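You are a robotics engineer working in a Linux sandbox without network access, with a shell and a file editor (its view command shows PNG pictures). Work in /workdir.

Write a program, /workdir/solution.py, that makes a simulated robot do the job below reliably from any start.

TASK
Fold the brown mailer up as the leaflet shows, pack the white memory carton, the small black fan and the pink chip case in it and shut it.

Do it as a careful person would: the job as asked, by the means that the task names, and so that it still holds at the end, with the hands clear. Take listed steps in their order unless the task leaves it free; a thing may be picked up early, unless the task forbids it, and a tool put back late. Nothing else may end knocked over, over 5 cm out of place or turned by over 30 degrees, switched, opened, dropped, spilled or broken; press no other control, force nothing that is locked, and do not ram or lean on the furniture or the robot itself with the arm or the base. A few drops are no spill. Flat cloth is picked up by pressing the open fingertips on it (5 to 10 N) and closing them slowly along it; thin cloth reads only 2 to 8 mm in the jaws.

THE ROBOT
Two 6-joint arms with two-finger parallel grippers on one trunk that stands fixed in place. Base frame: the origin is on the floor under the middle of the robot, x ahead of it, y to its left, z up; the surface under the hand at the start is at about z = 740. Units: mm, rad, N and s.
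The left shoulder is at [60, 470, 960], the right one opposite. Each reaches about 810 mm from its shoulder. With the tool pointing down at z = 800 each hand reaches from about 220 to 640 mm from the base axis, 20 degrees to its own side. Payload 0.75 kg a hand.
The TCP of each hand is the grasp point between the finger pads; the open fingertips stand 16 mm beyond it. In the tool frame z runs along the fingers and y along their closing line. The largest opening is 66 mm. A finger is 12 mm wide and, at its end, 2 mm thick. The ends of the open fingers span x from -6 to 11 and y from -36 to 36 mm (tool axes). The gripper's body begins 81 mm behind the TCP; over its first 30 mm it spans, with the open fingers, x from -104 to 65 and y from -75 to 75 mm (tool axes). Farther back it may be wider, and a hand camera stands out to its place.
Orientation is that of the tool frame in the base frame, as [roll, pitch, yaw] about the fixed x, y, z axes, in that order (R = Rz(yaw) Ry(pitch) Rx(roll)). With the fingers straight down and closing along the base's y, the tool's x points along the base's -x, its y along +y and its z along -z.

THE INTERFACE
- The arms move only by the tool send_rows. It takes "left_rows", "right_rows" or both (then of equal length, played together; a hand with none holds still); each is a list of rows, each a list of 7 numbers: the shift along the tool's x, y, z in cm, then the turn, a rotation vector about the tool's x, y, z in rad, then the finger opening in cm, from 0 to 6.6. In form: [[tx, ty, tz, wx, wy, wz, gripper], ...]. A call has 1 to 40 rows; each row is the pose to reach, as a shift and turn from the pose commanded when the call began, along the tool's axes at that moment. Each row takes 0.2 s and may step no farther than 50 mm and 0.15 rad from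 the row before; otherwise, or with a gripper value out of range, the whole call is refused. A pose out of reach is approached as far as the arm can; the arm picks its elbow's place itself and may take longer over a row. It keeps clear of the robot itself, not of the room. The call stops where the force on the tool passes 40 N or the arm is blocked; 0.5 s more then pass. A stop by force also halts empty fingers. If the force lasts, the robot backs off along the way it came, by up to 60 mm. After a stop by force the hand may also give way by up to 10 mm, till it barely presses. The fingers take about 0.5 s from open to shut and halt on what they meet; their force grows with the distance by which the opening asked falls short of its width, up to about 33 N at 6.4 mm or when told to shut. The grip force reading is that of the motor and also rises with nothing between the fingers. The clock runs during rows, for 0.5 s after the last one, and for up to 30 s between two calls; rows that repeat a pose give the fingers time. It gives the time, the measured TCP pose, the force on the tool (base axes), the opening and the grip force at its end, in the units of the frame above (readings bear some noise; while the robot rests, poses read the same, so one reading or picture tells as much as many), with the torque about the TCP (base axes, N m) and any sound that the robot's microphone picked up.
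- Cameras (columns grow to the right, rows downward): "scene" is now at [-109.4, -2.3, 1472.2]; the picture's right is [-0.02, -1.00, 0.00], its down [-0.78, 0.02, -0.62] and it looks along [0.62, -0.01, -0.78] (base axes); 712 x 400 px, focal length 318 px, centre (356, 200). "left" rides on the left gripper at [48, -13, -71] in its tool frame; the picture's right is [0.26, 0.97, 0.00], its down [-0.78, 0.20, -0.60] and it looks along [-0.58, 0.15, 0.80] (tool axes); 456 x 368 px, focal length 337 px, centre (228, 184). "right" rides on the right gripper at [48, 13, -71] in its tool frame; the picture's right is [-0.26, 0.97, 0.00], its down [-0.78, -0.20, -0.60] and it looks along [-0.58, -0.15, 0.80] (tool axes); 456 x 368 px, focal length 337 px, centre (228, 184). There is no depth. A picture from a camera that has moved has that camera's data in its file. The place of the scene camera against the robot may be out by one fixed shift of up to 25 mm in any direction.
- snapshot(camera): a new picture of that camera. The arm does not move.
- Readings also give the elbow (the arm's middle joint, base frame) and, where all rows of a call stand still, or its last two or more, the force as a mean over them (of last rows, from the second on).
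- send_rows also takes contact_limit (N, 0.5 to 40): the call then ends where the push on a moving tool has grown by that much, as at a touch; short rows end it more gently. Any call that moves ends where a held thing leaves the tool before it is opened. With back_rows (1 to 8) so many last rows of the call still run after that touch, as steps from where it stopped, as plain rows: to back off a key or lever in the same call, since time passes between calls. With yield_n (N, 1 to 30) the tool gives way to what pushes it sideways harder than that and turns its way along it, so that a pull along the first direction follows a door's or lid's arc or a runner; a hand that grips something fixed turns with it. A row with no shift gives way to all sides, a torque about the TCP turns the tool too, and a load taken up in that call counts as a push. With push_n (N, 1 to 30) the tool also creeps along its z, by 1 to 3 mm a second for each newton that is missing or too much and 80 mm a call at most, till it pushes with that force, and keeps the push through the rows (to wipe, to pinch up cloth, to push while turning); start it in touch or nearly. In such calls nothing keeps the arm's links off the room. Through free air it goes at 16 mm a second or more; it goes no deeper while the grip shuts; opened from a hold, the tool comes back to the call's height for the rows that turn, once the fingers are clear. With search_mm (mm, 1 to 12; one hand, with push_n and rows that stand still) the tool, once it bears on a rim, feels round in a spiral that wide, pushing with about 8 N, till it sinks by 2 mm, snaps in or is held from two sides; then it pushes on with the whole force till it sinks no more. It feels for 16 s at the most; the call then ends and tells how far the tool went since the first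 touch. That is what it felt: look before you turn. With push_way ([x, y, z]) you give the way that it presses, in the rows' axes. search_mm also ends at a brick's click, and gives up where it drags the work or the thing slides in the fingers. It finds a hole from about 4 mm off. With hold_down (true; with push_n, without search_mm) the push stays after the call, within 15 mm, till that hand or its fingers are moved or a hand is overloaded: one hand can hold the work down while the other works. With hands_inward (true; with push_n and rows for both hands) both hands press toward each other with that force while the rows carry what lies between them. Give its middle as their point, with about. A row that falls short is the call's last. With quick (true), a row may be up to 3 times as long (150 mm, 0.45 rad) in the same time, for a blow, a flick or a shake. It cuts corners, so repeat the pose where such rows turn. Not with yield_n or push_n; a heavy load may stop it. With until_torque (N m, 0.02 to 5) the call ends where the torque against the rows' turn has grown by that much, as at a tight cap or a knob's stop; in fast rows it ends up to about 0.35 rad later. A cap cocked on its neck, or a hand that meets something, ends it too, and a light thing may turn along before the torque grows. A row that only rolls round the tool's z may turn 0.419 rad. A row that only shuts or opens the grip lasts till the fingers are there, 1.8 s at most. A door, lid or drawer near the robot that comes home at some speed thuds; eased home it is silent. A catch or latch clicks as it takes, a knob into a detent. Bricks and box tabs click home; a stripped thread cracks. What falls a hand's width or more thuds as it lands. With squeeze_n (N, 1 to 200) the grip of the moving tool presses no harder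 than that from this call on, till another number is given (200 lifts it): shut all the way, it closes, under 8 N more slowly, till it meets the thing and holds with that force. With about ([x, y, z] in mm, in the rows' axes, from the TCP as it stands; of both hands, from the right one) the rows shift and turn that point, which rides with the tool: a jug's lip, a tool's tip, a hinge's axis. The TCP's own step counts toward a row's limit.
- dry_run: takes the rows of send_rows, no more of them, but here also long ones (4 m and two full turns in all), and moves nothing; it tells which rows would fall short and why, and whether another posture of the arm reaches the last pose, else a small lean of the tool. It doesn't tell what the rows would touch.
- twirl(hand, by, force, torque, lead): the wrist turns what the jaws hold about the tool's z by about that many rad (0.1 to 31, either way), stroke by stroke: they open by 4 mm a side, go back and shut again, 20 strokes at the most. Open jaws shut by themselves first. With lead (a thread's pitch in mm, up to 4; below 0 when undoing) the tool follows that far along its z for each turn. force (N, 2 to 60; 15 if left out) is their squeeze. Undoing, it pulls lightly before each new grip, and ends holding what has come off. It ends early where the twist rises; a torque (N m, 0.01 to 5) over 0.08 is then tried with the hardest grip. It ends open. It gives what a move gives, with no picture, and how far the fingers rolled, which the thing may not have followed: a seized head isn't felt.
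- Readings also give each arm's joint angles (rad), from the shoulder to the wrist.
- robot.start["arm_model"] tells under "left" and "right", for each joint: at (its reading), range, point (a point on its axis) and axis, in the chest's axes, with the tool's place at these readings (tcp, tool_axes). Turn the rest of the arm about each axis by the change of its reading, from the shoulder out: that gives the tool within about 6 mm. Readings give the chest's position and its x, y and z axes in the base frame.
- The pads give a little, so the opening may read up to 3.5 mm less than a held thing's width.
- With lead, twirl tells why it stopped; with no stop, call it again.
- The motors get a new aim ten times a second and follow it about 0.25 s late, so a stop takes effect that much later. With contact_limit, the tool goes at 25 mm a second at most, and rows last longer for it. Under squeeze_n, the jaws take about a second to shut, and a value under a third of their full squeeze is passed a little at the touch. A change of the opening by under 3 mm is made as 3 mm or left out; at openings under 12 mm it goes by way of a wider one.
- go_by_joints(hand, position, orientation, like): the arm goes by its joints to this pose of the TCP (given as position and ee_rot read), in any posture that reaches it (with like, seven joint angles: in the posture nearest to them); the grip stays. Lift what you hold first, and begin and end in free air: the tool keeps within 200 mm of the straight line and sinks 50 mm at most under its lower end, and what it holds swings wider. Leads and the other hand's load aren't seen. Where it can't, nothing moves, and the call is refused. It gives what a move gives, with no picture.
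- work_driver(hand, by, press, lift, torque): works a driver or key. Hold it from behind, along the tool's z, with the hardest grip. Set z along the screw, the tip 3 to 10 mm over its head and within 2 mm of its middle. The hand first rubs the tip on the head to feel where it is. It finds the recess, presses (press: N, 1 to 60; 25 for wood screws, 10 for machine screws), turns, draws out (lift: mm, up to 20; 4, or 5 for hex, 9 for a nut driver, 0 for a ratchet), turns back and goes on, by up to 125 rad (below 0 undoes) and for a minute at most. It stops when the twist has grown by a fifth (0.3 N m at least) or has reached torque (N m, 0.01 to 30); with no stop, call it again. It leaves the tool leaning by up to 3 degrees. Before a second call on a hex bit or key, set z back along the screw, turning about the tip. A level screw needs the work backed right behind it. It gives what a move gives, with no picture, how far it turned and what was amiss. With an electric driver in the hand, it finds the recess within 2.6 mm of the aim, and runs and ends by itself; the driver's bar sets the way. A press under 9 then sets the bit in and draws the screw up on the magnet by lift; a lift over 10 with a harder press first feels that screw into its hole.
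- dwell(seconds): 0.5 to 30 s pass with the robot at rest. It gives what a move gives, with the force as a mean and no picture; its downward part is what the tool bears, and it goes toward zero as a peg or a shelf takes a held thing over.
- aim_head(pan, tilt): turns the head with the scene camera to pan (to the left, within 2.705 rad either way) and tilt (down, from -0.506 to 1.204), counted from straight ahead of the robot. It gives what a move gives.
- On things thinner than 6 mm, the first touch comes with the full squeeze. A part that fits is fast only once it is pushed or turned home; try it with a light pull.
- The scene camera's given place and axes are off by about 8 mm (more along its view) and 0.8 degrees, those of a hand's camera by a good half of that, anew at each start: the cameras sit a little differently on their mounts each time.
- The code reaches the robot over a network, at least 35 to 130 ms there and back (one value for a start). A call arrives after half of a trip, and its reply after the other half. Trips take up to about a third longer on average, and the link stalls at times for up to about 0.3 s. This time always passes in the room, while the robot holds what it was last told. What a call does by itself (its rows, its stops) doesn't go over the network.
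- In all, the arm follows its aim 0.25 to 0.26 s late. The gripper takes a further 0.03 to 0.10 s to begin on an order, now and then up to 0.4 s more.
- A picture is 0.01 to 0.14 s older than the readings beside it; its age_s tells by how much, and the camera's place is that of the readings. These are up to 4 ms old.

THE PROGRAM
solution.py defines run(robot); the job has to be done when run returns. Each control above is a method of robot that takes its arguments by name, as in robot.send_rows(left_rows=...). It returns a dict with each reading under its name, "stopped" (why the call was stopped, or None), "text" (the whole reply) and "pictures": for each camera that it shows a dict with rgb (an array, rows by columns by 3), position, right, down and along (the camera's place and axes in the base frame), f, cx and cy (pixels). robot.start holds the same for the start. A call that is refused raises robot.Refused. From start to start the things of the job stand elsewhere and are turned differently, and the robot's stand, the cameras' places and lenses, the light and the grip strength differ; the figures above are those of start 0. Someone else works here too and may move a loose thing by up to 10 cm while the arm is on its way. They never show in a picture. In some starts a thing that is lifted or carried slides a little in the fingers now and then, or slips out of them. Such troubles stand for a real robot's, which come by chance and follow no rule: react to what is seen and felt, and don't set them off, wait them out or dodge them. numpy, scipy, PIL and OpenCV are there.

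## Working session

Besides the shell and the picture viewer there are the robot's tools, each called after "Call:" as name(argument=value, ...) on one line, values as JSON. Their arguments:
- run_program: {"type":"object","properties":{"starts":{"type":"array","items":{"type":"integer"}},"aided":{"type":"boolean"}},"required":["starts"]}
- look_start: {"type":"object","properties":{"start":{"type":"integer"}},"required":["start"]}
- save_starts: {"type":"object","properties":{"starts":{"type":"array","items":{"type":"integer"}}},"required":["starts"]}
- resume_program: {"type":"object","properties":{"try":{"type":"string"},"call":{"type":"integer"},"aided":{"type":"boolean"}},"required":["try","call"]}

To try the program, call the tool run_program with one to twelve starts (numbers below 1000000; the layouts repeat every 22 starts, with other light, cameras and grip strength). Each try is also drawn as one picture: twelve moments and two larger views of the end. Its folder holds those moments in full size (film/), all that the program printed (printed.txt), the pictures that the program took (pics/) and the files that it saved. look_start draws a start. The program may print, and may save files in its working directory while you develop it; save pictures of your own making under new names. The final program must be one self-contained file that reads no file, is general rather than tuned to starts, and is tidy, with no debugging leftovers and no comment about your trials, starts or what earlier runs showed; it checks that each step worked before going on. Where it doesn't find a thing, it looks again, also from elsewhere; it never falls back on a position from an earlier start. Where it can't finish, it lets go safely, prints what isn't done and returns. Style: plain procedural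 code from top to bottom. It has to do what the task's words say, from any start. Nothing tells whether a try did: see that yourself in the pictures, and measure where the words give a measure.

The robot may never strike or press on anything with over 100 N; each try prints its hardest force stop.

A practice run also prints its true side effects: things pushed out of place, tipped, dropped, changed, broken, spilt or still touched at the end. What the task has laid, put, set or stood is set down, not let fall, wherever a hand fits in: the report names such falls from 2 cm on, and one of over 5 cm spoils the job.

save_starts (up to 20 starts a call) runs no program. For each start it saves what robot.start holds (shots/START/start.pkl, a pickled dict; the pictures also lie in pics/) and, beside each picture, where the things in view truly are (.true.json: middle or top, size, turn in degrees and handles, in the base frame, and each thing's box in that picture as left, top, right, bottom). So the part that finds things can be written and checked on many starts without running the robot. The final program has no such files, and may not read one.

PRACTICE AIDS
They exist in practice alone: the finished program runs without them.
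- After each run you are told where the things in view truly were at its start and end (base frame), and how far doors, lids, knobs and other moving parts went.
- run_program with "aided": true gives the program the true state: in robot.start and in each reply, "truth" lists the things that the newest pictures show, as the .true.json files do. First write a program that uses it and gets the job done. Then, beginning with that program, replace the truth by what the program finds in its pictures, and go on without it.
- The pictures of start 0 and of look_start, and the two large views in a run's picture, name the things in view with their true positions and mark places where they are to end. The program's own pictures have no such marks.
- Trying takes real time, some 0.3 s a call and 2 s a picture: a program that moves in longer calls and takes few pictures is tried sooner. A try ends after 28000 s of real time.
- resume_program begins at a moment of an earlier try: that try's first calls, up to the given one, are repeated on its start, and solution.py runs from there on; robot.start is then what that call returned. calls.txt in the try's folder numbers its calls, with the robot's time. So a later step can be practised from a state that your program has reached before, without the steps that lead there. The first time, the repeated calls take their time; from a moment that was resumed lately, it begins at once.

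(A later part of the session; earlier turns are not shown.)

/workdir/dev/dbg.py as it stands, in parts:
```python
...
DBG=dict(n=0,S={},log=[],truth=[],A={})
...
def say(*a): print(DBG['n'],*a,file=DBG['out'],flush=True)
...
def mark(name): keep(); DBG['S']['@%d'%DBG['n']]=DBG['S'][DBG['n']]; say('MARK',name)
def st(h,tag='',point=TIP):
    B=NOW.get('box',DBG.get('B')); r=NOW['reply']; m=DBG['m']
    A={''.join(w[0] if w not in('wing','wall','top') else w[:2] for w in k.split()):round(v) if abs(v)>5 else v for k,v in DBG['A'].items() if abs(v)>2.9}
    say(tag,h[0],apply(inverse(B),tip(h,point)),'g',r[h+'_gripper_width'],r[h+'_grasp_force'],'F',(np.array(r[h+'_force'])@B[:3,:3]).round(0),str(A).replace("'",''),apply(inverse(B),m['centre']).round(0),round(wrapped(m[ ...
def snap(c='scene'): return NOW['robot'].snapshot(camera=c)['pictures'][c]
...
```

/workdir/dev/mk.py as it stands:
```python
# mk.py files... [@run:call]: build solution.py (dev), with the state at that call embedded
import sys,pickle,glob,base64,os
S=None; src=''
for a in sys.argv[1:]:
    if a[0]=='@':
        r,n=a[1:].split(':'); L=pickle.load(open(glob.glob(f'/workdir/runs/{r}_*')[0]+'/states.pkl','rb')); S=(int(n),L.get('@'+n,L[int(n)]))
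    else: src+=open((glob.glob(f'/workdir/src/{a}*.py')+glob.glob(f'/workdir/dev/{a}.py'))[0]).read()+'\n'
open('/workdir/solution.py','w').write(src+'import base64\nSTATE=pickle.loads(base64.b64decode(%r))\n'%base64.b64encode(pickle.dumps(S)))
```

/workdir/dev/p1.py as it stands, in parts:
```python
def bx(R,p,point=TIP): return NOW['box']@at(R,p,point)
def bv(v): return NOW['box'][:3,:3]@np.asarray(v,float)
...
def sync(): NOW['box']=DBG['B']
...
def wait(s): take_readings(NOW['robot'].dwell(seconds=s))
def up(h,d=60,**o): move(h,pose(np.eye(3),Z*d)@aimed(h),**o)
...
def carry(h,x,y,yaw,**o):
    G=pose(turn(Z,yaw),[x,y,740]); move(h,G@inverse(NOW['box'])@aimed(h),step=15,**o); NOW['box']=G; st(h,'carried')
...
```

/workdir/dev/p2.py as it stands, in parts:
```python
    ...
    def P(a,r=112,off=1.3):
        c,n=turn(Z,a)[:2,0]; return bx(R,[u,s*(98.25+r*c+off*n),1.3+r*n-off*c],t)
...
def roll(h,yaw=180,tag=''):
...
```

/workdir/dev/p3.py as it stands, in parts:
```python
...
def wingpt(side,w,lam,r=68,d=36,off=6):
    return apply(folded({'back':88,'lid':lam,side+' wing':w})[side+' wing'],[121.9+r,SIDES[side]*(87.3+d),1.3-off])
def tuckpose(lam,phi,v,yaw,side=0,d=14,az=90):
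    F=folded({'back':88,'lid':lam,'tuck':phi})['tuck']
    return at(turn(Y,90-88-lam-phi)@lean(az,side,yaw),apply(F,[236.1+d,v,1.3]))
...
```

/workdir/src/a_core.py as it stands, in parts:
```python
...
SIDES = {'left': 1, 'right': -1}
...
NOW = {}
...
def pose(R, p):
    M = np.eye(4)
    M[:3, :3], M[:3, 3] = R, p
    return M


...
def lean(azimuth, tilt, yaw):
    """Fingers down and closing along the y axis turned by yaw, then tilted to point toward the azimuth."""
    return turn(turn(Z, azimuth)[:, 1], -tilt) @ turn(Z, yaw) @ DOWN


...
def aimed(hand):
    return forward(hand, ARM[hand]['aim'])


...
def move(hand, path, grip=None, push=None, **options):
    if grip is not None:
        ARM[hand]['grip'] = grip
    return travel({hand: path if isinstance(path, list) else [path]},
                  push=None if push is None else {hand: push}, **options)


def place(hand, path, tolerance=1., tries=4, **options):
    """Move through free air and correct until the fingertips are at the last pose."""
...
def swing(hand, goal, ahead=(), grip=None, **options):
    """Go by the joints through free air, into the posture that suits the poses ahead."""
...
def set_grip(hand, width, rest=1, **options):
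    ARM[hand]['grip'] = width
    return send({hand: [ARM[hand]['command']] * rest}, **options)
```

```bash
cd /workdir; ls dev; for f in e10 e14 e20 e21 e23; do echo "--- $f"; cat dev/$f.py; done; cat dev/geo.py
```

```text
dbg.py
e1.py
e10.py
e11.py
e12.py
e13.py
e14.py
e15.py
e16.py
e17.py
e18.py
e19.py
e2.py
e20.py
e21.py
e22.py
e23.py
e3.py
e4.py
e5.py
e6.py
e7.py
e8.py
e9.py
fitout.py
geo.py
ident.py
ident2.py
lib0.py
lib1.py
mk.py
mont.py
p1.py
p2.py
p3.py
rect.py
vis0.py
--- e10
def main(robot):
    offs(); sync(); h='left'
    R=lean(199,4,109); t=low_finger(R); n=turn(Z,199)[:,0]
    p=btip(h,t)*[1,1,0]; set_grip(h,24,squeeze_n=10,rest=3); st(h,'closed',low_finger(R,ARM[h]['width'])); mark('closed')
    t=low_finger(R,24); p=p+21*n
    Rf=lambda a: lean(199,min(25,4+1.5*a),109)
    def P(a):
        r=np.interp(a,[0,10,35,75],[p[0]-59,p[0]-59,140,140]); c,s=turn(Z,a)[:2,0]
        return bx(Rf(a),[59+r*c,np.interp(a,[0,10,35],[p[1],p[1],110]),p[2]+r*s],t)
    for A in ((3,6,9),(12,15),(18,21),(24,27),(30,33),(36,39),(42,45)):
        move(h,[P(a) for a in A],step=5,rest=0); st(h,A[-1],low_finger(Rf(A[-1]),ARM[h]['width']))
        if DBG['A']['back wall']+DBG['A']['lid']<3: break
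    mark('up'); snap()
--- e14
def main(robot):
    sync(); h='left'; g='right'; r=86
    R=lean(55,30,55); move(g,[bx(R,[-28,-30,15]),bx(R,[-70,-110,70])])
    carry(h,372,170,-10); sync()
    p=[-80,-40,2.6]; az,t=radial(g,p,30); R=lean(az,t,az); press(g,R,p,15,0,high=50)
    def L(b):
        c,s=turn(Z,b)[:2,0]; return bx(lean(180,np.interp(b,[0,60],[0,8]),90),[-59+178*c+np.interp(b,[0,60],[0,12]),48,178*s+89])
    for A in ((8,16),(24,32),(40,48),(56,64)):
        move(h,[L(b) for b in A],step=12); st(h,A[-1])
    mark('lifted'); snap(); wait(5); st(h,'dwelt')
    up(g,10); move(g,bx(R,[-110,-80,70])); st(h,'free')
    move(h,[L(b) for b in (48,32,16,0)],step=15); st(h,'down'); sync(); mark('down'); snap()
    p=[-20,-45,2.6]; az,t=radial(g,p,30); R=lean(az,t,az); press(g,R,p,20,66,high=70)
    def P(a):
        ab=np.interp(a,[10,60,110,150],[90,78,78,76]); lag=np.interp(a,[10,80,105,130],[0,11,11,8])
        return bx(lean(180,90-ab+lag,90),lidpt(a,ab-a,r,48))
    move(h,[P(a) for a in range(5,96,15)]+[P(104)],step=12,push=bv([-3,0,0])); st(h,104)
    move(h,P(120),step=12,push=bv([-3,0,-4])); st(h,120)
    move(g,[bx(R,np.array(p)+[0,-5,20]),bx(R,[-40,-120,80]),bx(R,[-70,-170,130])]); st(h,'free')
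    move(h,[P(a) for a in (135,145,150)],step=10,push=-Z*6); st(h,150)
    wait(10); st(h,'dwelt')
    R=lean(180,12,90); move(h,[P(a) for a in (140,120)]+[bx(R,lidpt(100,-22,r,48))],step=15); st(h,'back'); sync()
    carry(h,400,170,-20); mark('carried')
    set_grip(h,66,rest=2); st(h,'open'); p=btip(h); R=lean(0,0,90)
    move(h,[bx(R,p+[15,30,10]),bx(R,[p[0]+15,170,p[2]+10]),bx(R,[-60,200,170])]); st(h,'off'); sync(); mark('off'); snap(); st(h)
--- e20
def main(robot):
    h='left'; g='right'; r=86
    NOW['box']=pose(turn(Z,heading(DBG['B'])),NOW['box'][:3,3]+bv([-11,1,0]))
    NOW['box']=pose(turn(Z,-3),[420,180,740]); R=lean(180,25,90)
    move(h,bx(R,lidpt(96,-30,r,48)+[0,0,20]),step=15); st(h,'carried')
    up(h,-18,step=8); st(h,'lowered')
    set_grip(h,66,rest=2); st(h,'open'); p=btip(h)
    move(h,[bx(R,p+[0,30,5]),bx(R,[p[0],170,p[2]+10]),bx(lean(0,0,90),[-60,200,170])]); sync(); st(h,'off'); mark('off'); snap()
    pliers(); carry(h,405,150,-25,push=-Z*10); sync(); mark('held'); snap()
    h='right'
    for wall,R,e0,z in (('back',lean(75,42,150),-50,22),('front',lean(85,28,150),0,32)):
        P=lambda e,**k: bx(R,earpt(wall,h,e,a=90,**{'z':z,'r':40,**k}))
        if wall=='back': swing(h,P(e0,off=30,r=110,z=70),[P(0),P(150)],grip=0)
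        else: move(h,[P(0,off=22,r=75,z=90)])
        place(h,P(e0,off=22),tolerance=3); st(h,'at')
        for A in (np.arange(e0,61,20),(80,100),(120,135),(150,),(156,)):
            move(h,[P(e) for e in A],step=12); st(h,A[-1])
        wait(8); st(h,'dwelt')
        move(h,[P(e,off=12) for e in (140,120,100,80,60)]+[P(40,off=15,r=50)],step=20); st(h,'back'); mark(wall)
        if wall=='back':
            R=lean(90,45,150)
            move(h,[bx(R,p) for p in ([85,-130,14],[85,-84,12])]); st(h,'behind')
            move(h,bx(R,[64,-84,12]),step=8,push=bv(-X*4)); st(h,'pushed')
            move(h,[bx(R,p) for p in ([80,-90,14],[80,-170,30],[20,-200,90])]); st(h,'left it'); mark('restored')
    move(h,bx(R,[-10,-220,110])); snap()
    raise_side('right','left',229); mark('raised')
    carry('left',345,100,0,push=-Z*10); sync(); mark('carried')
    roll('right')
    set_grip(h,40,rest=3); st(h,'open'); up(h,70); st(h,'up'); snap(h); snap()
--- e21
def main(robot):
    sync(); h='right'
    for wall,R,e0,z in (('front',lean(85,28,150),0,32),):
        P=lambda e,**k: bx(R,earpt(wall,h,e,a=90,**{'z':z,'r':40,**k}))
        swing(h,P(0,off=22,r=75,z=90),[P(0),P(150)],grip=0)
        place(h,P(e0,off=22),tolerance=3); st(h,'at')
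        for A in ((0,20,40,60,80,100,120,135),(150,)):
            move(h,[P(e) for e in A],step=12); st(h,A[-1])
        wait(8); st(h,'dwelt')
        move(h,[P(e,off=12) for e in (140,120,100,80,60)]+[P(40,off=15,r=50)],step=20); st(h,'back'); mark(wall)
    move(h,bx(R,[-10,-220,110])); snap()
    raise_side('right','left',229); mark('raised'); sync()
    carry('left',345,100,0,push=-Z*5); sync(); mark('carried')
    roll('right')
    set_grip(h,40,rest=3); st(h,'open'); up(h,70); st(h,'up'); snap(h); snap()
--- e23
def main(robot):
    h='left'; g='right'; s=1
    set_grip(g,0,squeeze_n=200,rest=3); sync(); ARM[g]['aim']=joints(g); st(g,'hold')
    set_grip(h,24,rest=2); move(h,aimed(h)@pose(np.eye(3),-Z*75)); st(h,'let go'); sync()
    carry(g,365,105,-5,push=-Z*5); sync()
    R=lean(-85,28,-115); P=lambda e,**k: bx(R,earpt('front',h,e,a=86,**{'z':28,'r':40,**k}))
    swing(h,P(0,off=22,r=75,z=90),[P(0),P(150)],grip=0)
    place(h,P(0,off=22),tolerance=3); st(h,'at')
    for A in ((0,20,40,60,80,100,120,135),(150,156)):
        move(h,[P(e) for e in A],step=12); st(h,A[-1])
    wait(8); st(h,'dwelt')
    move(h,[P(e,off=12) for e in (140,120,100,80,60)]+[P(60,off=15,r=90,z=60)],step=20); st(h,'back'); mark('front')
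    R=lean(-90,48,-150); P=lambda e,**k: bx(lean(np.interp(e,[50,150],[-88,-72]),np.interp(e,[50,120],[46,40]),-150),earpt('back',h,e,a=88,**{'z':20,'r':42,'off':6,**k}))
    swing(h,bx(R,[60,215,70]),[bx(R,[115,122,16]),P(50),P(150)])
    place(h,[bx(R,[118,175,25]),bx(R,[118,122,17])],tolerance=3); st(h,'at')
    move(h,[bx(R,[95,130,17]),bx(R,[70,137,17]),P(25),P(50)],step=12); st(h,50)
    for A in ((75,100,120,135),(150,156)):
        move(h,[P(e) for e in A],step=12); st(h,A[-1])
    wait(8); st(h,'dwelt')
    move(h,[P(e,off=12) for e in (140,120,100,80)]+[bx(R,[20,190,50])],step=20); st(h,'back'); mark('back'); snap()
    raise_side(h,g,99); mark('raised'); sync()
    roll(h,180)
    set_grip(h,0,squeeze_n=200,rest=2); mark('locked')
    set_grip(h,40,rest=3); st(h,'open'); up(h,80); st(h,'up'); snap(h); snap(); mark('up')
# offline clearance / reach tool
import sys,pickle,itertools
exec(open('/workdir/src/a_core.py').read()); exec(open('/workdir/src/b_mailer.py').read())
from scipy.spatial import ConvexHull
np.set_printoptions(precision=1,suppress=True,linewidth=200)
connect(None,pickle.load(open('/workdir/shots/6/start.pkl','rb')))
def boxv(x,y,z): return list(itertools.product(x,y,z))
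def parts(h,w):
    s=-1 if h=='left' else 1; P={}
    for n,k in (('f+',1),('f-',-1)):
        P[n]=[(x,k*(w/2+y),z) for xs,ys,z in (((-2,8),(0,2.5),16),((-27,24),(3,24),-46)) for x in xs for y in ys]
        P['c'+n]=boxv((-25,20),(k*(w/2+3),k*(w/2+25)),(-46,-81))
    P['body']=boxv((-34,24),(-75,75),(-78,-115)); P['motor']=boxv((-30,25),(-27,27),(-115,-215))
    P['cube']=boxv((20,63),(13*s-12,13*s+12),(-60,-86)); P['hous']=boxv((-104,-30),(-28,28),(-82,-138))
    return {k:np.array(v,float) for k,v in P.items()}
_c={}
def hulls(h,w):
    if (h,w) not in _c:
        r={}
        for k,v in parts(h,w).items():
            H=ConvexHull(v); pts=[]
            for t in H.simplices:
                a,b,c=v[t]; n=int(max(np.linalg.norm(a-b),np.linalg.norm(a-c),np.linalg.norm(b-c))/7)+1
                pts+=[a+(b-a)*i/n+(c-a)*j/n for i in range(n+1) for j in range(n+1-i)]
            r[k]=(H.equations,np.unique(np.round(pts,0),axis=0),v,H.simplices)
        _c[h,w]=r
    return _c[h,w]
def sd(eq,p): return (p@eq[:,:3].T+eq[:,3]).max(1)
PP={}
for n,(_,_,_,o) in PANELS.items():
    o=np.array(o,np.float32); g=[(u,v) for u in np.arange(o[:,0].min(),o[:,0].max(),4) for v in np.arange(o[:,1].min(),o[:,1].max(),4) if cv2.pointPolygonTest(o,(float(u),float(v)),False)>0]
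    for a,b in zip(o,np.roll(o,-1,0)): g+=[a+(b-a)*t for t in np.linspace(0,1,int(np.linalg.norm(b-a)/2)+2)]
    PP[n]=np.c_[np.array(g),np.full(len(g),1.3)]
def vs_box(h,M,w,A,lim=12):
    F=folded(A); I=inverse(M); out=[]
    for n in PP:
        p=apply(I@F[n],PP[n]); d,k=min((sd(e[0],p).min()-1.3,k) for k,e in hulls(h,w).items())
        if d<lim: out.append((round(d),k,n))
    return sorted(out)
def vs_hand(Ml,wl,Mr,wr):
    T=inverse(Ml)@Mr
    return min((round(sd(a[0],apply(T,b[1])).min()),ka,kb) for ka,a in hulls('left',wl).items() for kb,b in hulls('right',wr).items())
def vs_room(h,M,w):
    p=np.vstack([apply(M,e[1]) for k,e in hulls(h,w).items() if k[0]!='f']); 
    return round(np.maximum(p[:,0]-180,p[:,2]-833).min()), round(p[:,2].min()-740)
def ik(h,M,q=None):
    best=None
    az=np.arctan2(M[1,3]-470*SIDES[h],M[0,3]-60)
    seeds=[q] if q is not None else [ARM[h]['q']+[0,.4,0,a,0,b] for a in (0,) for b in (0,1.2,-1.2)]
    for s in seeds:
        r=solve(h,M,np.array(s,float)); 
        if best is None or r[1]<best[1]-.1: best=r
    q,m=best; lo,hi=ARM[h]['range'].T; mg=np.minimum(q-lo,hi-q)
    return q,'miss%.0f'%m if m>.5 else 'ok q%d:%.2f'%(mg.argmin()+1,mg.min())
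def BOX(x,y,yaw): return pose(turn(Z,yaw),[x,y,740])
def report(tag,B,A,lim=12,**H):
    s=tag
    for h,(M,w) in H.items(): s+=' | %s %s room%s %s'%(h[0],ik(h,B@M)[1],vs_room(h,B@M,w),str(vs_box(h,M,w,A,lim)).replace("'",''))
    if len(H)==2: s+=' | hh %s'%(vs_hand(*H['left'],*H['right']),)
    print(s.replace("'",''))
def draw(A,views=((180,50),(180,90),(90,5),(180,5)),size=300,**H):
    F=folded(A); polys=[(apply(F[n],np.c_[np.array(o),np.full(len(o),1.3)]),(90,150,200)) for n,(_,_,_,o) in PANELS.items()]
    for h,(M,w) in H.items():
        for k,e in hulls(h,w).items(): polys+=[(apply(M,e[2][t]),(200,120,120) if h=='left' else (120,200,120)) for t in e[3]]
    ims=[]
    for az,el in views:
        d=-(turn(Z,az)@turn(Y,-el))[:,0]; r=unit(np.cross(d,Z)) if el<89 else turn(Z,az)[:,1]; dn=np.cross(d,r); im=np.full((size,size,3),255,np.uint8); s=size/520
        for p,c in sorted(polys,key=lambda pc:-(pc[0]@d).mean()):
            n=np.cross(p[1]-p[0],p[2]-p[0]); k=.55+.45*abs(unit(n+1e-9)@unit([.3,.5,.8])); q=(np.c_[(p-[30,0,80])@r,(p-[30,0,80])@dn]*s+size/2).round().astype(np.int32)
            cv2.fillPoly(im,[q],tuple(int(k*x) for x in c))
            if c[0]==90: cv2.polylines(im,[q],True,(0,0,0))
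        ims.append(im)
    return np.hstack(ims)
def low_finger(R,w=66): return np.array([3,-np.sign(R[2,1])*w/2,16])
def track(h,Ms):
    """best continuous IK along poses: (worst miss, min limit margin, min |q5|)"""
    best=None
    for b in (0,1.5,-1.5,-3):
        q=ARM[h]['q']+[0,.4,0,0,0,b]; q=solve(h,Ms[0],q)[0]; miss=0; mg=9; s=9; lo,hi=ARM[h]['range'].T
        for M in Ms:
            q,m=solve(h,M,q); miss=max(miss,m); mg=min(mg,np.minimum(q-lo,hi-q).min()); s=min(s,abs(q[4]))
        r=(round(miss),round(mg,2),round(s,2))
        if best is None or (r[0],-r[1])<(best[0],-best[1]): best=r
    return best
```

```bash
cd /workdir && ./o 058 | tail -40; ls runs/058_start6; for r in 039 040 052 053; do echo "--- $r"; sed -n '/^def main/,/^import base64/p' runs/${r}_start6/solution.py | cut -c1-250; done
```

```text
/workdir/runs/058_start6
138 hold r [ -0.9 -95.2  24.3] g 8.1 31.2 F [-1. -0. 13.] {riwa: 99, rowa: 90, rwato: 81, rfe: 90, fwa: 86, bwa: 87, l: -11} [0. 0. 1.] 0 0
140 let go l [-60.6  88.2 111.7] g 24.4 0.0 F [ 4. -6. -5.] {riwa: 99, rowa: 90, rwato: 81, rfe: 90, fwa: 86, bwa: 88, l: -11} [0. 0. 1.] 0 0
141 carried r [ -1.1 -97.5  24.3] g 8.1 30.8 F [ -6. -12.   6.] {riwa: 99, rowa: 90, rwato: 81, rfe: 90, fwa: 86, bwa: 88, l: -11} [-2. -2.  2.] 1 0
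147 at l [-80.3 133.3  31. ] g 0.0 22.0 F [-1.  0.  3.] {riwa: 99, rowa: 90, rwato: 81, rfe: 90, fwa: 86, bwa: 88, l: -11} [1. 0. 1.] 0 0
148 135 l [-19.7  76.4  35.8] g 0.0 21.6 F [-5.  4.  4.] {riwa: 99, rowa: 90, lfe: 121, rwato: 82, rfe: 90, fwa: 87, bwa: 88, l: -11} [2. 0. 1.] -1 0
149 156 l [-28.1  64.7  34.7] g 0.0 21.8 F [ 5. -0. -3.] {riwa: 99, rowa: 90, lfe: 157, rwato: 82, rfe: 90, fwa: 87, bwa: 88, l: -11} [2. 0. 1.] -1 0
150 dwelt l [-29.3  64.3  34.9] g 0.0 21.8 F [ 4. -0. -2.] {riwa: 99, rowa: 90, lfe: 157, rwato: 82, rfe: 90, fwa: 87, bwa: 88, l: -11} [1. 0. 1.] 0 0
151 back l [  6.5 155.6  68.8] g 0.0 21.7 F [-1. -1. -5.] {riwa: 99, rowa: 90, rwato: 82, rfe: 90, lfe: 93, fwa: 87, bwa: 88, l: -11} [1. 0. 1.] 0 0
151 MARK front
158 at l [121.7 119.4  23.4] g 0.0 21.8 F [-5.  0.  3.] {riwa: 99, rowa: 90, rwato: 82, rfe: 90, fwa: 87, bwa: 88, l: -11, lfe: 93} [2. 1. 1.] 0 0
159 50 l [ 37.4 123.7  29.5] g 0.0 21.5 F [ 8.  1. -6.] {riwa: 99, rowa: 90, rwato: 82, rfe: 90, lfe: 93, fwa: 87, bwa: 88, l: -11} [1. 1. 2.] 0 0
160 135 l [31.6 67.1 29.1] g 0.0 21.3 F [-5.  4.  4.] {riwa: 99, rowa: 90, rwato: 82, rfe: 90, lfe: 93, bwa: 88, fwa: 87, l: -11} [2. 1. 1.] 0 0
161 156 l [43.3 56.9 28.8] g 0.0 21.8 F [-6.  3.  2.] {riwa: 99, rowa: 90, rwato: 82, rfe: 90, lfe: 93, bwa: 88, fwa: 87, l: -11} [2. 1. 2.] 0 0
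162 dwelt l [44.5 55.7 28.8] g 0.0 21.3 F [-2.  2.  3.] {riwa: 99, rowa: 90, rwato: 82, rfe: 90, lfe: 93, bwa: 88, fwa: 87, l: -11} [2. 1. 1.] -1 0
163 back l [ 21.6 186.4  55.9] g 0.0 21.9 F [-1. -1. -6.] {riwa: 99, rowa: 90, rwato: 82, rfe: 90, fwa: 87, bwa: 88, lfe: 93, l: -11} [2. 1. 1.] -1 0
163 MARK back
166 tilted r [ -0.4 -98.6  24.4] g 8.1 31.1 F [ 6. 12. -4.] {riwa: 99, rowa: 90, rwato: 82, rfe: 90, fwa: 87, bwa: 88, l: -11, lbe: 94} [ 2. -1. 20.] 0 11
171 under l [ 29.6 207.1  19.8] g 65.9 0.0 F [ 3. -0.  2.] {riwa: 99, rowa: 90, rwato: 82, rfe: 90, fwa: 87, lbe: 94, bwa: 88, lfe: 93} [ 2. -1. 21.] -1 11
172 flat r [ -0.2 -98.2  24.1] g 8.1 30.7 F [ -7. -15.  14.] {riwa: 99, rowa: 90, rwato: 82, rfe: 90, liwa: 4.7, lwato: 5, lowa: 10, fwa: 87, lbe: 94, bwa: 88, lfe: 93} [ 2. -4.  2.] -1 0
173 97 l [ 32.2  88.9 107.7] g 65.9 0.1 F [-8.  4.  2.] {riwa: 98, rowa: 90, rwato: 82, rfe: 90, liwa: 6, lwato: 6, l: -11, lbe: 94, fwa: 87, lowa: 88} [ 3. -3.  1.] -1 0
175 off l [ 24.9 282.1 141.5] g 65.9 0.1 F [ 1. -0. -5.] {riwa: 98, rowa: 90, rwato: 82, rfe: 90, fwa: 87, bwa: 88, l: -11, lfe: 93} [ 3. -3.  1.] -1 0
175 MARK raised
181 at l [  1.6 213.9  91.7] g 65.9 0.1 F [-2. -1.  2.] {riwa: 98, rowa: 90, rwato: 82, rfe: 90, fwa: 87, bwa: 88, l: -11, lowa: 47} [-0.  0.  1.] 0 0
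182 (80, 104) l [  6.3  81.6 109.7] g 65.9 0.0 F [-6.  5. -0.] {riwa: 98, rowa: 90, rwato: 82, rfe: 90, lowa: 47, lfe: 93, lbe: 94, fwa: 87} [-0.  1.  1.] 0 0
183 (62, 92) l [ 8.6 62.7 97.8] g 65.9 0.0 F [-2.  3.  2.] {riwa: 98, rowa: 90, rwato: 82, rfe: 90, lbe: 94, lfe: 93, lowa: 46, fwa: 87} [-0.  1.  1.] 0 0
184 (54, 76) l [ 8.2 55.8 81.8] g 65.9 0.1 F [-6.  5.  2.] {riwa: 98, rowa: 90, rwato: 82, rfe: 90, lbe: 94, lfe: 93, lowa: 46, fwa: 87} [-0.  1.  1.] 0 0
185 (52, 56) l [ 8.9 53.5 63.3] g 65.9 0.0 F [1. 0. 3.] {riwa: 98, rowa: 90, rwato: 82, rfe: 90, lbe: 94, lfe: 93, lowa: 46, fwa: 87} [-0.  1.  1.] 0 0
186 (54, 50, 54) l [ 7.8 55.3 56.3] g 54.0 0.1 F [-6.  5.  2.] {riwa: 98, rowa: 90, rwato: 82, rfe: 90, lbe: 94, lfe: 93, lowa: 46, fwa: 87} [-0.  1.  1.] 0 0
187 (58, 36, 46) l [ 8.9 58.6 43.2] g 45.9 0.0 F [ 1. -0.  3.] {riwa: 98, rowa: 90, rwato: 82, rfe: 90, lbe: 94, lfe: 93, lowa: 46, bwa: 88} [-0.  1.  1.] 0 0
188 (68, 28, 34) l [ 8.3 67.8 34.7] g 34.0 0.0 F [1. 0. 4.] {riwa: 98, rowa: 90, rwato: 82, rfe: 90, lbe: 94, lowa: 46, lfe: 93, bwa: 88} [-0.  1.  1.] 0 0
189 (80, 26, 22) l [ 8.6 80.5 31.7] g 21.8 0.1 F [ 6. -5. -4.] {riwa: 98, rowa: 90, rwato: 82, rfe: 90, lowa: 46, lbe: 94, lfe: 93, fwa: 87} [-0.  1.  1.] 0 0
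190 shut l [ 6.  93.6 34.7] g 1.9 30.9 F [ 6. -7. -6.] {riwa: 98, rowa: 90, rwato: 82, rfe: 90, lowa: 46, lbe: 87, lfe: 93, fwa: 87} [-1.  2.  3.] 1 1
190 MARK shut
192 26 l [ 6.  95.  31.8] g 2.6 8.0 F [-1. -1.  8.] {riwa: 98, rowa: 90, rwato: 83, rfe: 90, lowa: 46, lbe: 87, lfe: 93, fwa: 87} [-1.  2.  1.] 1 0
193 20 l [ 6.5 93.4 29.3] g 2.6 5.7 F [-4.  2. 15.] {riwa: 98, rowa: 90, rwato: 83, rfe: 90, lowa: 46, lbe: 88, lfe: 94, fwa: 89} [-1.  2.  1.] 1 0
194 MARK locked
195 open l [ 5.4 96.  23. ] g 40.0 0.0 F [ 0. -0.  4.] {riwa: 98, rowa: 90, rwato: 83, lowa: 41, rfe: 90, lbe: 89, lfe: 93, fwa: 89} [-1.  2.  1.] 1 0
196 up l [  7.   98.1 103.4] g 40.0 0.0 F [ 1. -0. -5.] {riwa: 98, rowa: 90, rwato: 83, rfe: 90, lbe: 89, lfe: 93, lowa: 40, fwa: 89} [-1.  2.  1.] 1 0
198 MARK up
calls.txt
film
film.png
out.txt
pics
printed.txt
solution.py
states.pkl
--- 039
def main(robot):
    sync(); h='left'; w=50
    Rf=lambda a: lean(np.interp(a,[20,80],[199,180]),np.interp(a,[40,90],[22,0]),np.interp(a,[20,80],[109,90]))
    t=low_finger(Rf(0),w); c=t-Z*16
    move(h,[bx(Rf(0),[225,113,70],t),bx(Rf(0),[226,113,3],t)],grip=w,squeeze_n=200); st(h,'down',t)
    th=lambda a: np.interp(a,[10,60,90],[0,10,14])
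    P=lambda a: bx(Rf(a),lidpt(th(a),a-th(a),np.interp(a,[10,30,90],[96,94,94]),113),c)
    for A in ((11,15,20),(25,30,35,40),(50,60),(70,80,90)):
        move(h,[P(a) for a in A],step=10,rest=0); st(h,A[-1],c)
    mark('up'); snap()
    R=lean(0,0,90); a=lidpt(14,76,94,113)
    move(h,[bx(R,a+[0,0,0],c),bx(R,a+[0,-65,0],c),bx(R,a+[0,-65,0],TIP-Z*8)],step=15); st(h,'over')
    set_grip(h,0,rest=2); st(h,'pinched'); mark('pinched')
    r=btip(h)[2]-lidpt(DBG['A']['back wall'],0,0,0)[2]; say('r',r)
    for A in ((20,30,40),(50,60,70),(80,90),(100,110)):
        move(h,[bx(R,lidpt(a,90-a,r,48)) for a in A],step=10); st(h,A[-1])
    mark('110'); snap()

import base64
--- 040
def main(robot):
    sync(); h='left'; r=86
    set_grip(h,20,rest=2); move(h,bx(lean(0,0,90),[121,48,96])); set_grip(h,0,rest=2); st(h,'pinched'); mark('pinched')
    def P(a):
        ab=np.interp(a,[10,60],[90,78]); lag=np.interp(a,[10,80,105,130],[0,11,11,3])
        return bx(lean(180,90-ab+lag,90),lidpt(a,ab-a,r,48))
    for A in ((20,30,40),(50,60,70),(80,90),(100,),(110,),(120,)):
        move(h,[P(a) for a in A],step=10,push=bv(3*np.array([-np.sin(np.radians(A[-1])),0,np.cos(np.radians(A[-1]))]))); st(h,A[-1])
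    mark('120'); snap()
    R=lean(55,30,55); move('right',[bx(R,[-28,-30,15]),bx(R,[-70,-110,70])]); st(h,'free')
    for A in ((130,),(140,),(148,)):
        move(h,[P(a) for a in A],step=10,push=-Z*5); st(h,A[-1])
    mark('148'); wait(10); st(h,'dwelt'); snap()
    move(h,[P(a) for a in (130,110)]+[bx(lean(180,20,90),lidpt(95,-25,r,48))],step=15); st(h,'back')
    set_grip(h,66,rest=2); st(h,'open'); move(h,aimed(h)@pose(np.eye(3),-Z*100)); st(h,'off'); mark('off'); snap()

import base64
--- 052
def main(robot):
    sync(); h='left'; r=86
    def P(a):
        ab=np.interp(a,[110,130,160],[78,85,105]); lag=np.interp(a,[105,130],[11,6])
        return bx(lean(180,90-ab+lag,90),lidpt(a,ab-a,r,48))
    move(h,[P(a) for a in (120,135,145)],step=10,push=-Z*6); st(h,145)
    for a in (155,163):
        move(h,P(a),step=10,push=-Z*10); st(h,a)
    mark('down')
    for s in (5,5,10,10): wait(s); st(h,'dwelt')
    R=lean(180,12,90); move(h,[P(a) for a in (150,135,120)]+[bx(R,lidpt(105,-22,r,48))],step=15); st(h,'back'); sync()
    carry(h,420,180,-3); mark('carried')
    set_grip(h,66,rest=2); st(h,'open'); p=btip(h); R=lean(0,0,90)
    move(h,[bx(R,p+[15,30,10]),bx(R,[p[0]+15,170,p[2]+10]),bx(R,[-60,200,170])]); sync(); wait(5); st(h,'off'); mark('off'); snap()

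import base64
--- 053
def main(robot):
    h='left'; r=86
    def P(a):
        ab=np.interp(a,[110,130,160],[78,85,105]); lag=np.interp(a,[105,130],[11,6])
        return bx(lean(180,90-ab+lag,90),lidpt(a,ab-a,r,48))
    R=lean(180,12,90); move(h,[P(a) for a in (150,135,120)],step=15); st(h,'back')
    move(h,bx(lean(0,0,90),lidpt(115,-25,r,48)+[0,0,25]),step=10); st(h,'lifted'); mark('lifted')
    G=pose(turn(Z,-3),[405,180,740]); move(h,G@inverse(NOW['box'])@aimed(h),step=15); NOW['box']=G; st(h,'carried')
    up(h,-18,step=8); st(h,'lowered')
    set_grip(h,66,rest=2); st(h,'open'); sync(); p=btip(h); R=lean(0,0,90); mark('open')
    wait(3); st(h,'open')
    move(h,bx(R,p+[60,0,0]),step=10); st(h,'pushed back')
    move(h,bx(R,p+[10,0,0]),step=10); st(h,'free')
    move(h,bx(R,p+[-50,0,0]),step=10); st(h,'pushed on')
    move(h,bx(R,p+[0,0,0]),step=10); st(h,'free'); snap()

import base64
```

```bash
cd /workdir && cat > dev/e24.py <<'EOF'
def wing(h,g):
    s=SIDES[h]; sync(); lam=DBG['A']['lid']; say('lam',lam)
    T=lambda lam,d=20: NOW['box']@tuckpose(lam,0,-s*25,s*90,20,d=d+20,az=s*90)
    swing(g,T(lam,70),[T(0)],grip=66); place(g,T(lam,20),tolerance=3,squeeze_n=200); set_grip(g,0,rest=3); st(g,'tuck')
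    move(g,T(0),step=10,push=-Z*5); st(g,'upright')
    R=lean(-s*80,70,-s*80); P=lambda w,**k: bx(R,wingpt(h,w,0,**k))
    swing(h,P(-10,d=110,off=20),[P(-20),P(158)],grip=0); place(h,P(-10,off=15),tolerance=3); st(h,'at')
    for A in ((0,20,40,60),(80,100,120),(140,),(158,)):
        move(h,[P(w) for w in A],step=12); st(h,A[-1])
    snap(); wait(10); st(h,'dwelt')
    move(h,[P(w,off=10) for w in (140,120,100,80,60)]+[P(50,off=15,d=110)],step=20); st(h,'back'); mark(h+' wing')
    set_grip(g,66,rest=2); move(g,T(0,90)); st(g,'off'); snap()
def main(robot):
    sync(); h='left'; g='right'
    roll(h,180); mark('rolled')
    set_grip(h,40,rest=3); st(h,'open'); up(h,90); st(h,'up')
    set_grip(g,0,rest=2,squeeze_n=200)
    carry(g,345,100,-20); sync()
    set_grip(g,40,rest=3); up(g,90); move(g,bx(lean(0,0,180),[-20,-220,170])); st(g,'up'); snap(); mark('free')
    wing('right','left')
    move('left',pose(np.eye(3),bv([-20,170,0]))@aimed('left')); mark('swap')
    wing('left','right'); mark('wings')
EOF
python3 dev/mk.py a_ b_ dbg p1 p2 p3 e24 @058:175
```

```text
(no output)
```

Call:
resume_program(try="058_start6", call=175, aided=true)

```text
start 6: the program ran to its end; ended at 415 s after 26 calls; force stops 0; side effects: none; picture: runs/059_start6/film.png
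truly, at the start (base frame, mm): brown mailer middle [341.0, 49.0, 741.0], turned -77.0 degrees; white memory carton middle [401.0, -261.0, 756.0], turned -85.0 degrees; brown mailer inside top [345.0, 50.0, 743.0], turned -77.0 degrees; small black fan middle [316.0, -269.0, 756.0], turned -81.0 degrees; pink chip case middle [482.0, -254.0, 756.0], turned -90.0 degrees; brown mailer front wall middle [253.0, 29.0, 741.0], turned to 0.0 degrees (shut 90.0, open 0.0); brown mailer left front ear middle [227.0, 148.0, 741.0], turned to -0.0 degrees (shut 90.0, open 0.0); brown mailer left outer wall middle [312.0, 176.0, 741.0], turned to -0.0 degrees (shut 90.0, open 0.0); brown mailer right front ear middle [280.0, -89.0, 741.0], turned to -0.0 degrees (shut 90.0, open 0.0); order board middle [401.0, -261.0, 744.0], turned -85.0 degrees; brown mailer back wall middle [429.0, 69.0, 741.0], turned to -0.0 degrees (shut 90.0, open 0.0); brown mailer right outer wall middle [369.0, -78.0, 741.0], turned to -0.0 degrees (shut 90.0, open 0.0); brown mailer left wall top middle [305.0, 210.0, 741.0], turned to 0.0 degrees (shut 90.0, open 0.0); brown mailer left back ear middle [401.0, 187.0, 741.0], turned to 0.0 degrees (shut 90.0, open 0.0); brown mailer right wall top middle [377.0, -112.0, 741.0], turned to 0.0 degrees (shut 90.0, open 0.0); brown mailer left inner wall middle [297.0, 243.0, 741.0], turned to 0.0 degrees (shut 90.0, open 0.0)
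truly, at the end (base frame, mm): brown mailer middle [346.0, 105.0, 741.0], turned -109.0 degrees; white memory carton middle [401.0, -261.0, 756.0], turned -85.0 degrees; brown mailer inside top [350.0, 104.0, 743.0], turned -109.0 degrees; small black fan middle [316.0, -269.0, 756.0], turned -81.0 degrees; pink chip case middle [482.0, -254.0, 756.0], turned -90.0 degrees; brown mailer left inner wall middle [382.0, 208.0, 812.0], turned to 44.5 degrees (shut 90.0, open 0.0); brown mailer left lid wing middle [452.0, 185.0, 861.0], turned to 0.9 degrees (shut 90.0, open 0.0); brown mailer left front ear middle [346.0, 206.0, 773.0], turned to 88.8 degrees (shut 90.0, open 0.0); brown mailer left back ear middle [409.0, 184.0, 772.0], turned to 88.9 degrees (shut 90.0, open 0.0); brown mailer left outer wall middle [385.0, 217.0, 766.0], turned to 51.1 degrees (shut 90.0, open 0.0); brown mailer lid middle [415.0, 81.0, 861.0], turned to -11.1 degrees (shut 90.0, open 0.0); brown mailer front wall middle [289.0, 125.0, 773.0], turned to 87.9 degrees (shut 90.0, open 0.0); brown mailer back wall middle [403.0, 85.0, 773.0], turned to 88.4 degrees (shut 90.0, open 0.0); brown mailer tuck flap middle [434.0, 74.0, 944.0], turned to -1.0 degrees (shut 90.0, open 0.0); brown mailer right lid wing middle [388.0, -25.0, 859.0], turned to -23.3 degrees (shut 90.0, open 0.0); brown mailer right wall top middle [315.0, 15.0, 805.0], turned to 82.5 degrees (shut 90.0, open 0.0)
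truly, parts that move: brown mailer front wall turns from 90 (shut) to 0 (open) degrees: 0 at the start, 0 to 87.9 on the way, 87.9 at the end; brown mailer left front ear turns from 90 (shut) to 0 (open) degrees: -0 at the start, -0 to 157.1 on the way, 88.8 at the end; brown mailer left outer wall turns from 90 (shut) to 0 (open) degrees: -0 at the start, -0 to 51.1 on the way, 51.1 at the end; brown mailer right front ear turns from 90 (shut) to 0 (open) degrees: -0 at the start, -0 to 89.9 on the way, 89.5 at the end; brown mailer back wall turns from 90 (shut) to 0 (open) degrees: -0 at the start, -0 to 88.4 on the way, 88.4 at the end; brown mailer right outer wall turns from 90 (shut) to 0 (open) degrees: -0 at the start, -0 to 90.3 on the way, 89.6 at the end; brown mailer left wall top turns from 90 (shut) to 0 (open) degrees: 0 at the start, 0 to 0 on the way, 0 at the end; brown mailer left back ear turns from 90 (shut) to 0 (open) degrees: 0 at the start, 0 to 88.9 on the way, 88.9 at the end
GIVEUP a place is out of reach of the left hand
```

```bash
cd /workdir; ./o
```

```text
/workdir/runs/059_start6
181 at l [  1.6 213.6  71.3] g 65.9 0.0 F [-1.  1.  1.] {riwa: 98, rowa: 90, rwato: 82, rfe: 90, fwa: 87, bwa: 88, l: -11, lfe: 93} [-0.  0.  1.] 0 0
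182 (80, 101) l [  6.7  83.2 105.7] g 65.9 0.0 F [-7.  6. -0.] {riwa: 98, rowa: 90, rwato: 82, rfe: 90, liwa: 10, lfe: 93, fwa: 87, bwa: 88, l: -11} [-0.  0.  2.] 0 0
183 (62, 92) l [ 7.  66.7 96.9] g 65.5 0.1 F [-7.  8.  3.] {riwa: 98, rowa: 90, rwato: 82, rfe: 90, liwa: 13, lfe: 93, fwa: 87, bwa: 88, l: -11} [-0.  0.  1.] 0 0
184 (54, 76) l [ 7.2 56.3 82.4] g 65.9 0.0 F [-7.  5.  3.] {riwa: 98, rowa: 90, rwato: 82, rfe: 90, liwa: 13, lfe: 93, fwa: 87, bwa: 88, l: -11} [-0.  0.  1.] 0 0
185 (52, 56) l [ 8.  52.3 63.8] g 65.9 0.0 F [-0. -0.  6.] {riwa: 98, rowa: 90, rwato: 82, rfe: 90, liwa: 12, lfe: 93, fwa: 87, bwa: 88, l: -11} [-0.  1.  1.] 0 0
186 (54, 50, 54) l [ 8.7 52.7 57.3] g 54.0 0.1 F [-5.  2.  4.] {riwa: 98, rowa: 90, rwato: 82, liwa: 10, rfe: 90, lfe: 93, bwa: 88, fwa: 87, l: -11} [-0.  1.  1.] 0 0
187 (58, 36, 46) l [ 9.4 56.6 46. ] g 45.9 0.4 F [2. 0. 6.] {riwa: 98, rowa: 90, liwa: 24, rwato: 82, rfe: 90, lfe: 95, bwa: 88, fwa: 88, l: -11} [-0.  1.  1.] 0 0
188 (68, 28, 34) l [ 9.7 65.4 37.9] g 34.0 0.9 F [ 1. -3.  6.] {riwa: 98, rowa: 90, liwa: 42, rwato: 82, rfe: 90, lfe: 91, bwa: 88, fwa: 88, l: -11} [-0.  1.  1.] 0 0
189 (80, 26, 22) l [ 9.  75.5 35.9] g 20.7 2.4 F [ 9. -9. -2.] {riwa: 98, rowa: 90, liwa: 60, rwato: 82, rfe: 90, lfe: 90, bwa: 88, fwa: 88, l: -11} [-0.  1.  1.] 0 0
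190 shut l [ 8.  88.6 39.4] g 15.9 31.2 F [ 5. -9. -5.] {riwa: 98, rowa: 90, liwa: 78, rwato: 83, rfe: 90, lfe: 89, fwa: 88, bwa: 88, l: -11} [-1.  2.  3.] 0 1
190 MARK shut
192 26 l [ 6.6 90.5 36.9] g 16.6 8.4 F [-1. -3. 17.] {riwa: 98, rowa: 90, liwa: 78, rwato: 83, rfe: 90, lfe: 89, bwa: 88, fwa: 88, l: -11} [-1.  3.  1.] 1 0
193 20 l [ 7.6 90.  33. ] g 17.8 7.4 F [-5. -1. 16.] {riwa: 98, rowa: 90, liwa: 78, rwato: 83, rfe: 90, lfe: 89, bwa: 88, fwa: 88, l: -11} [-1.  3.  1.] 1 0
193 MARK rolled
194 open l [ 5.9 95.2 23.9] g 40.0 0.1 F [ 1. -1.  4.] {riwa: 98, rowa: 90, liwa: 71, rwato: 83, rfe: 90, lfe: 89, fwa: 88, bwa: 88, l: -11} [-1.  3.  1.] 1 0
195 up l [  6.6  97.4 113.9] g 39.6 0.1 F [ 1. -1. -5.] {riwa: 98, rowa: 90, rwato: 83, rfe: 90, liwa: 45, lfe: 89, fwa: 88, bwa: 88, l: -11} [-1.  3.  2.] 1 0
197 carried r [ -1.1 -89.7  24.3] g 8.1 30.7 F [ 1. 15. -4.] {riwa: 98, rowa: 90, rwato: 83, rfe: 90, liwa: 45, lfe: 89, fwa: 88, bwa: 88, l: -11} [-1.  5.  2.] 1 0
200 up r [ -20.  -218.4  170.1] g 40.3 0.1 F [ 0. 10. -0.] {liwa: 44, lfe: 89, l: -11, fwa: 88, bwa: 88, rwato: 82, rowa: 90, rfe: 90, riwa: 97} [0. 0. 1.] 0 0
201 MARK free
201 lam -11.1
201 GIVEUP a place is out of reach of the left hand
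```

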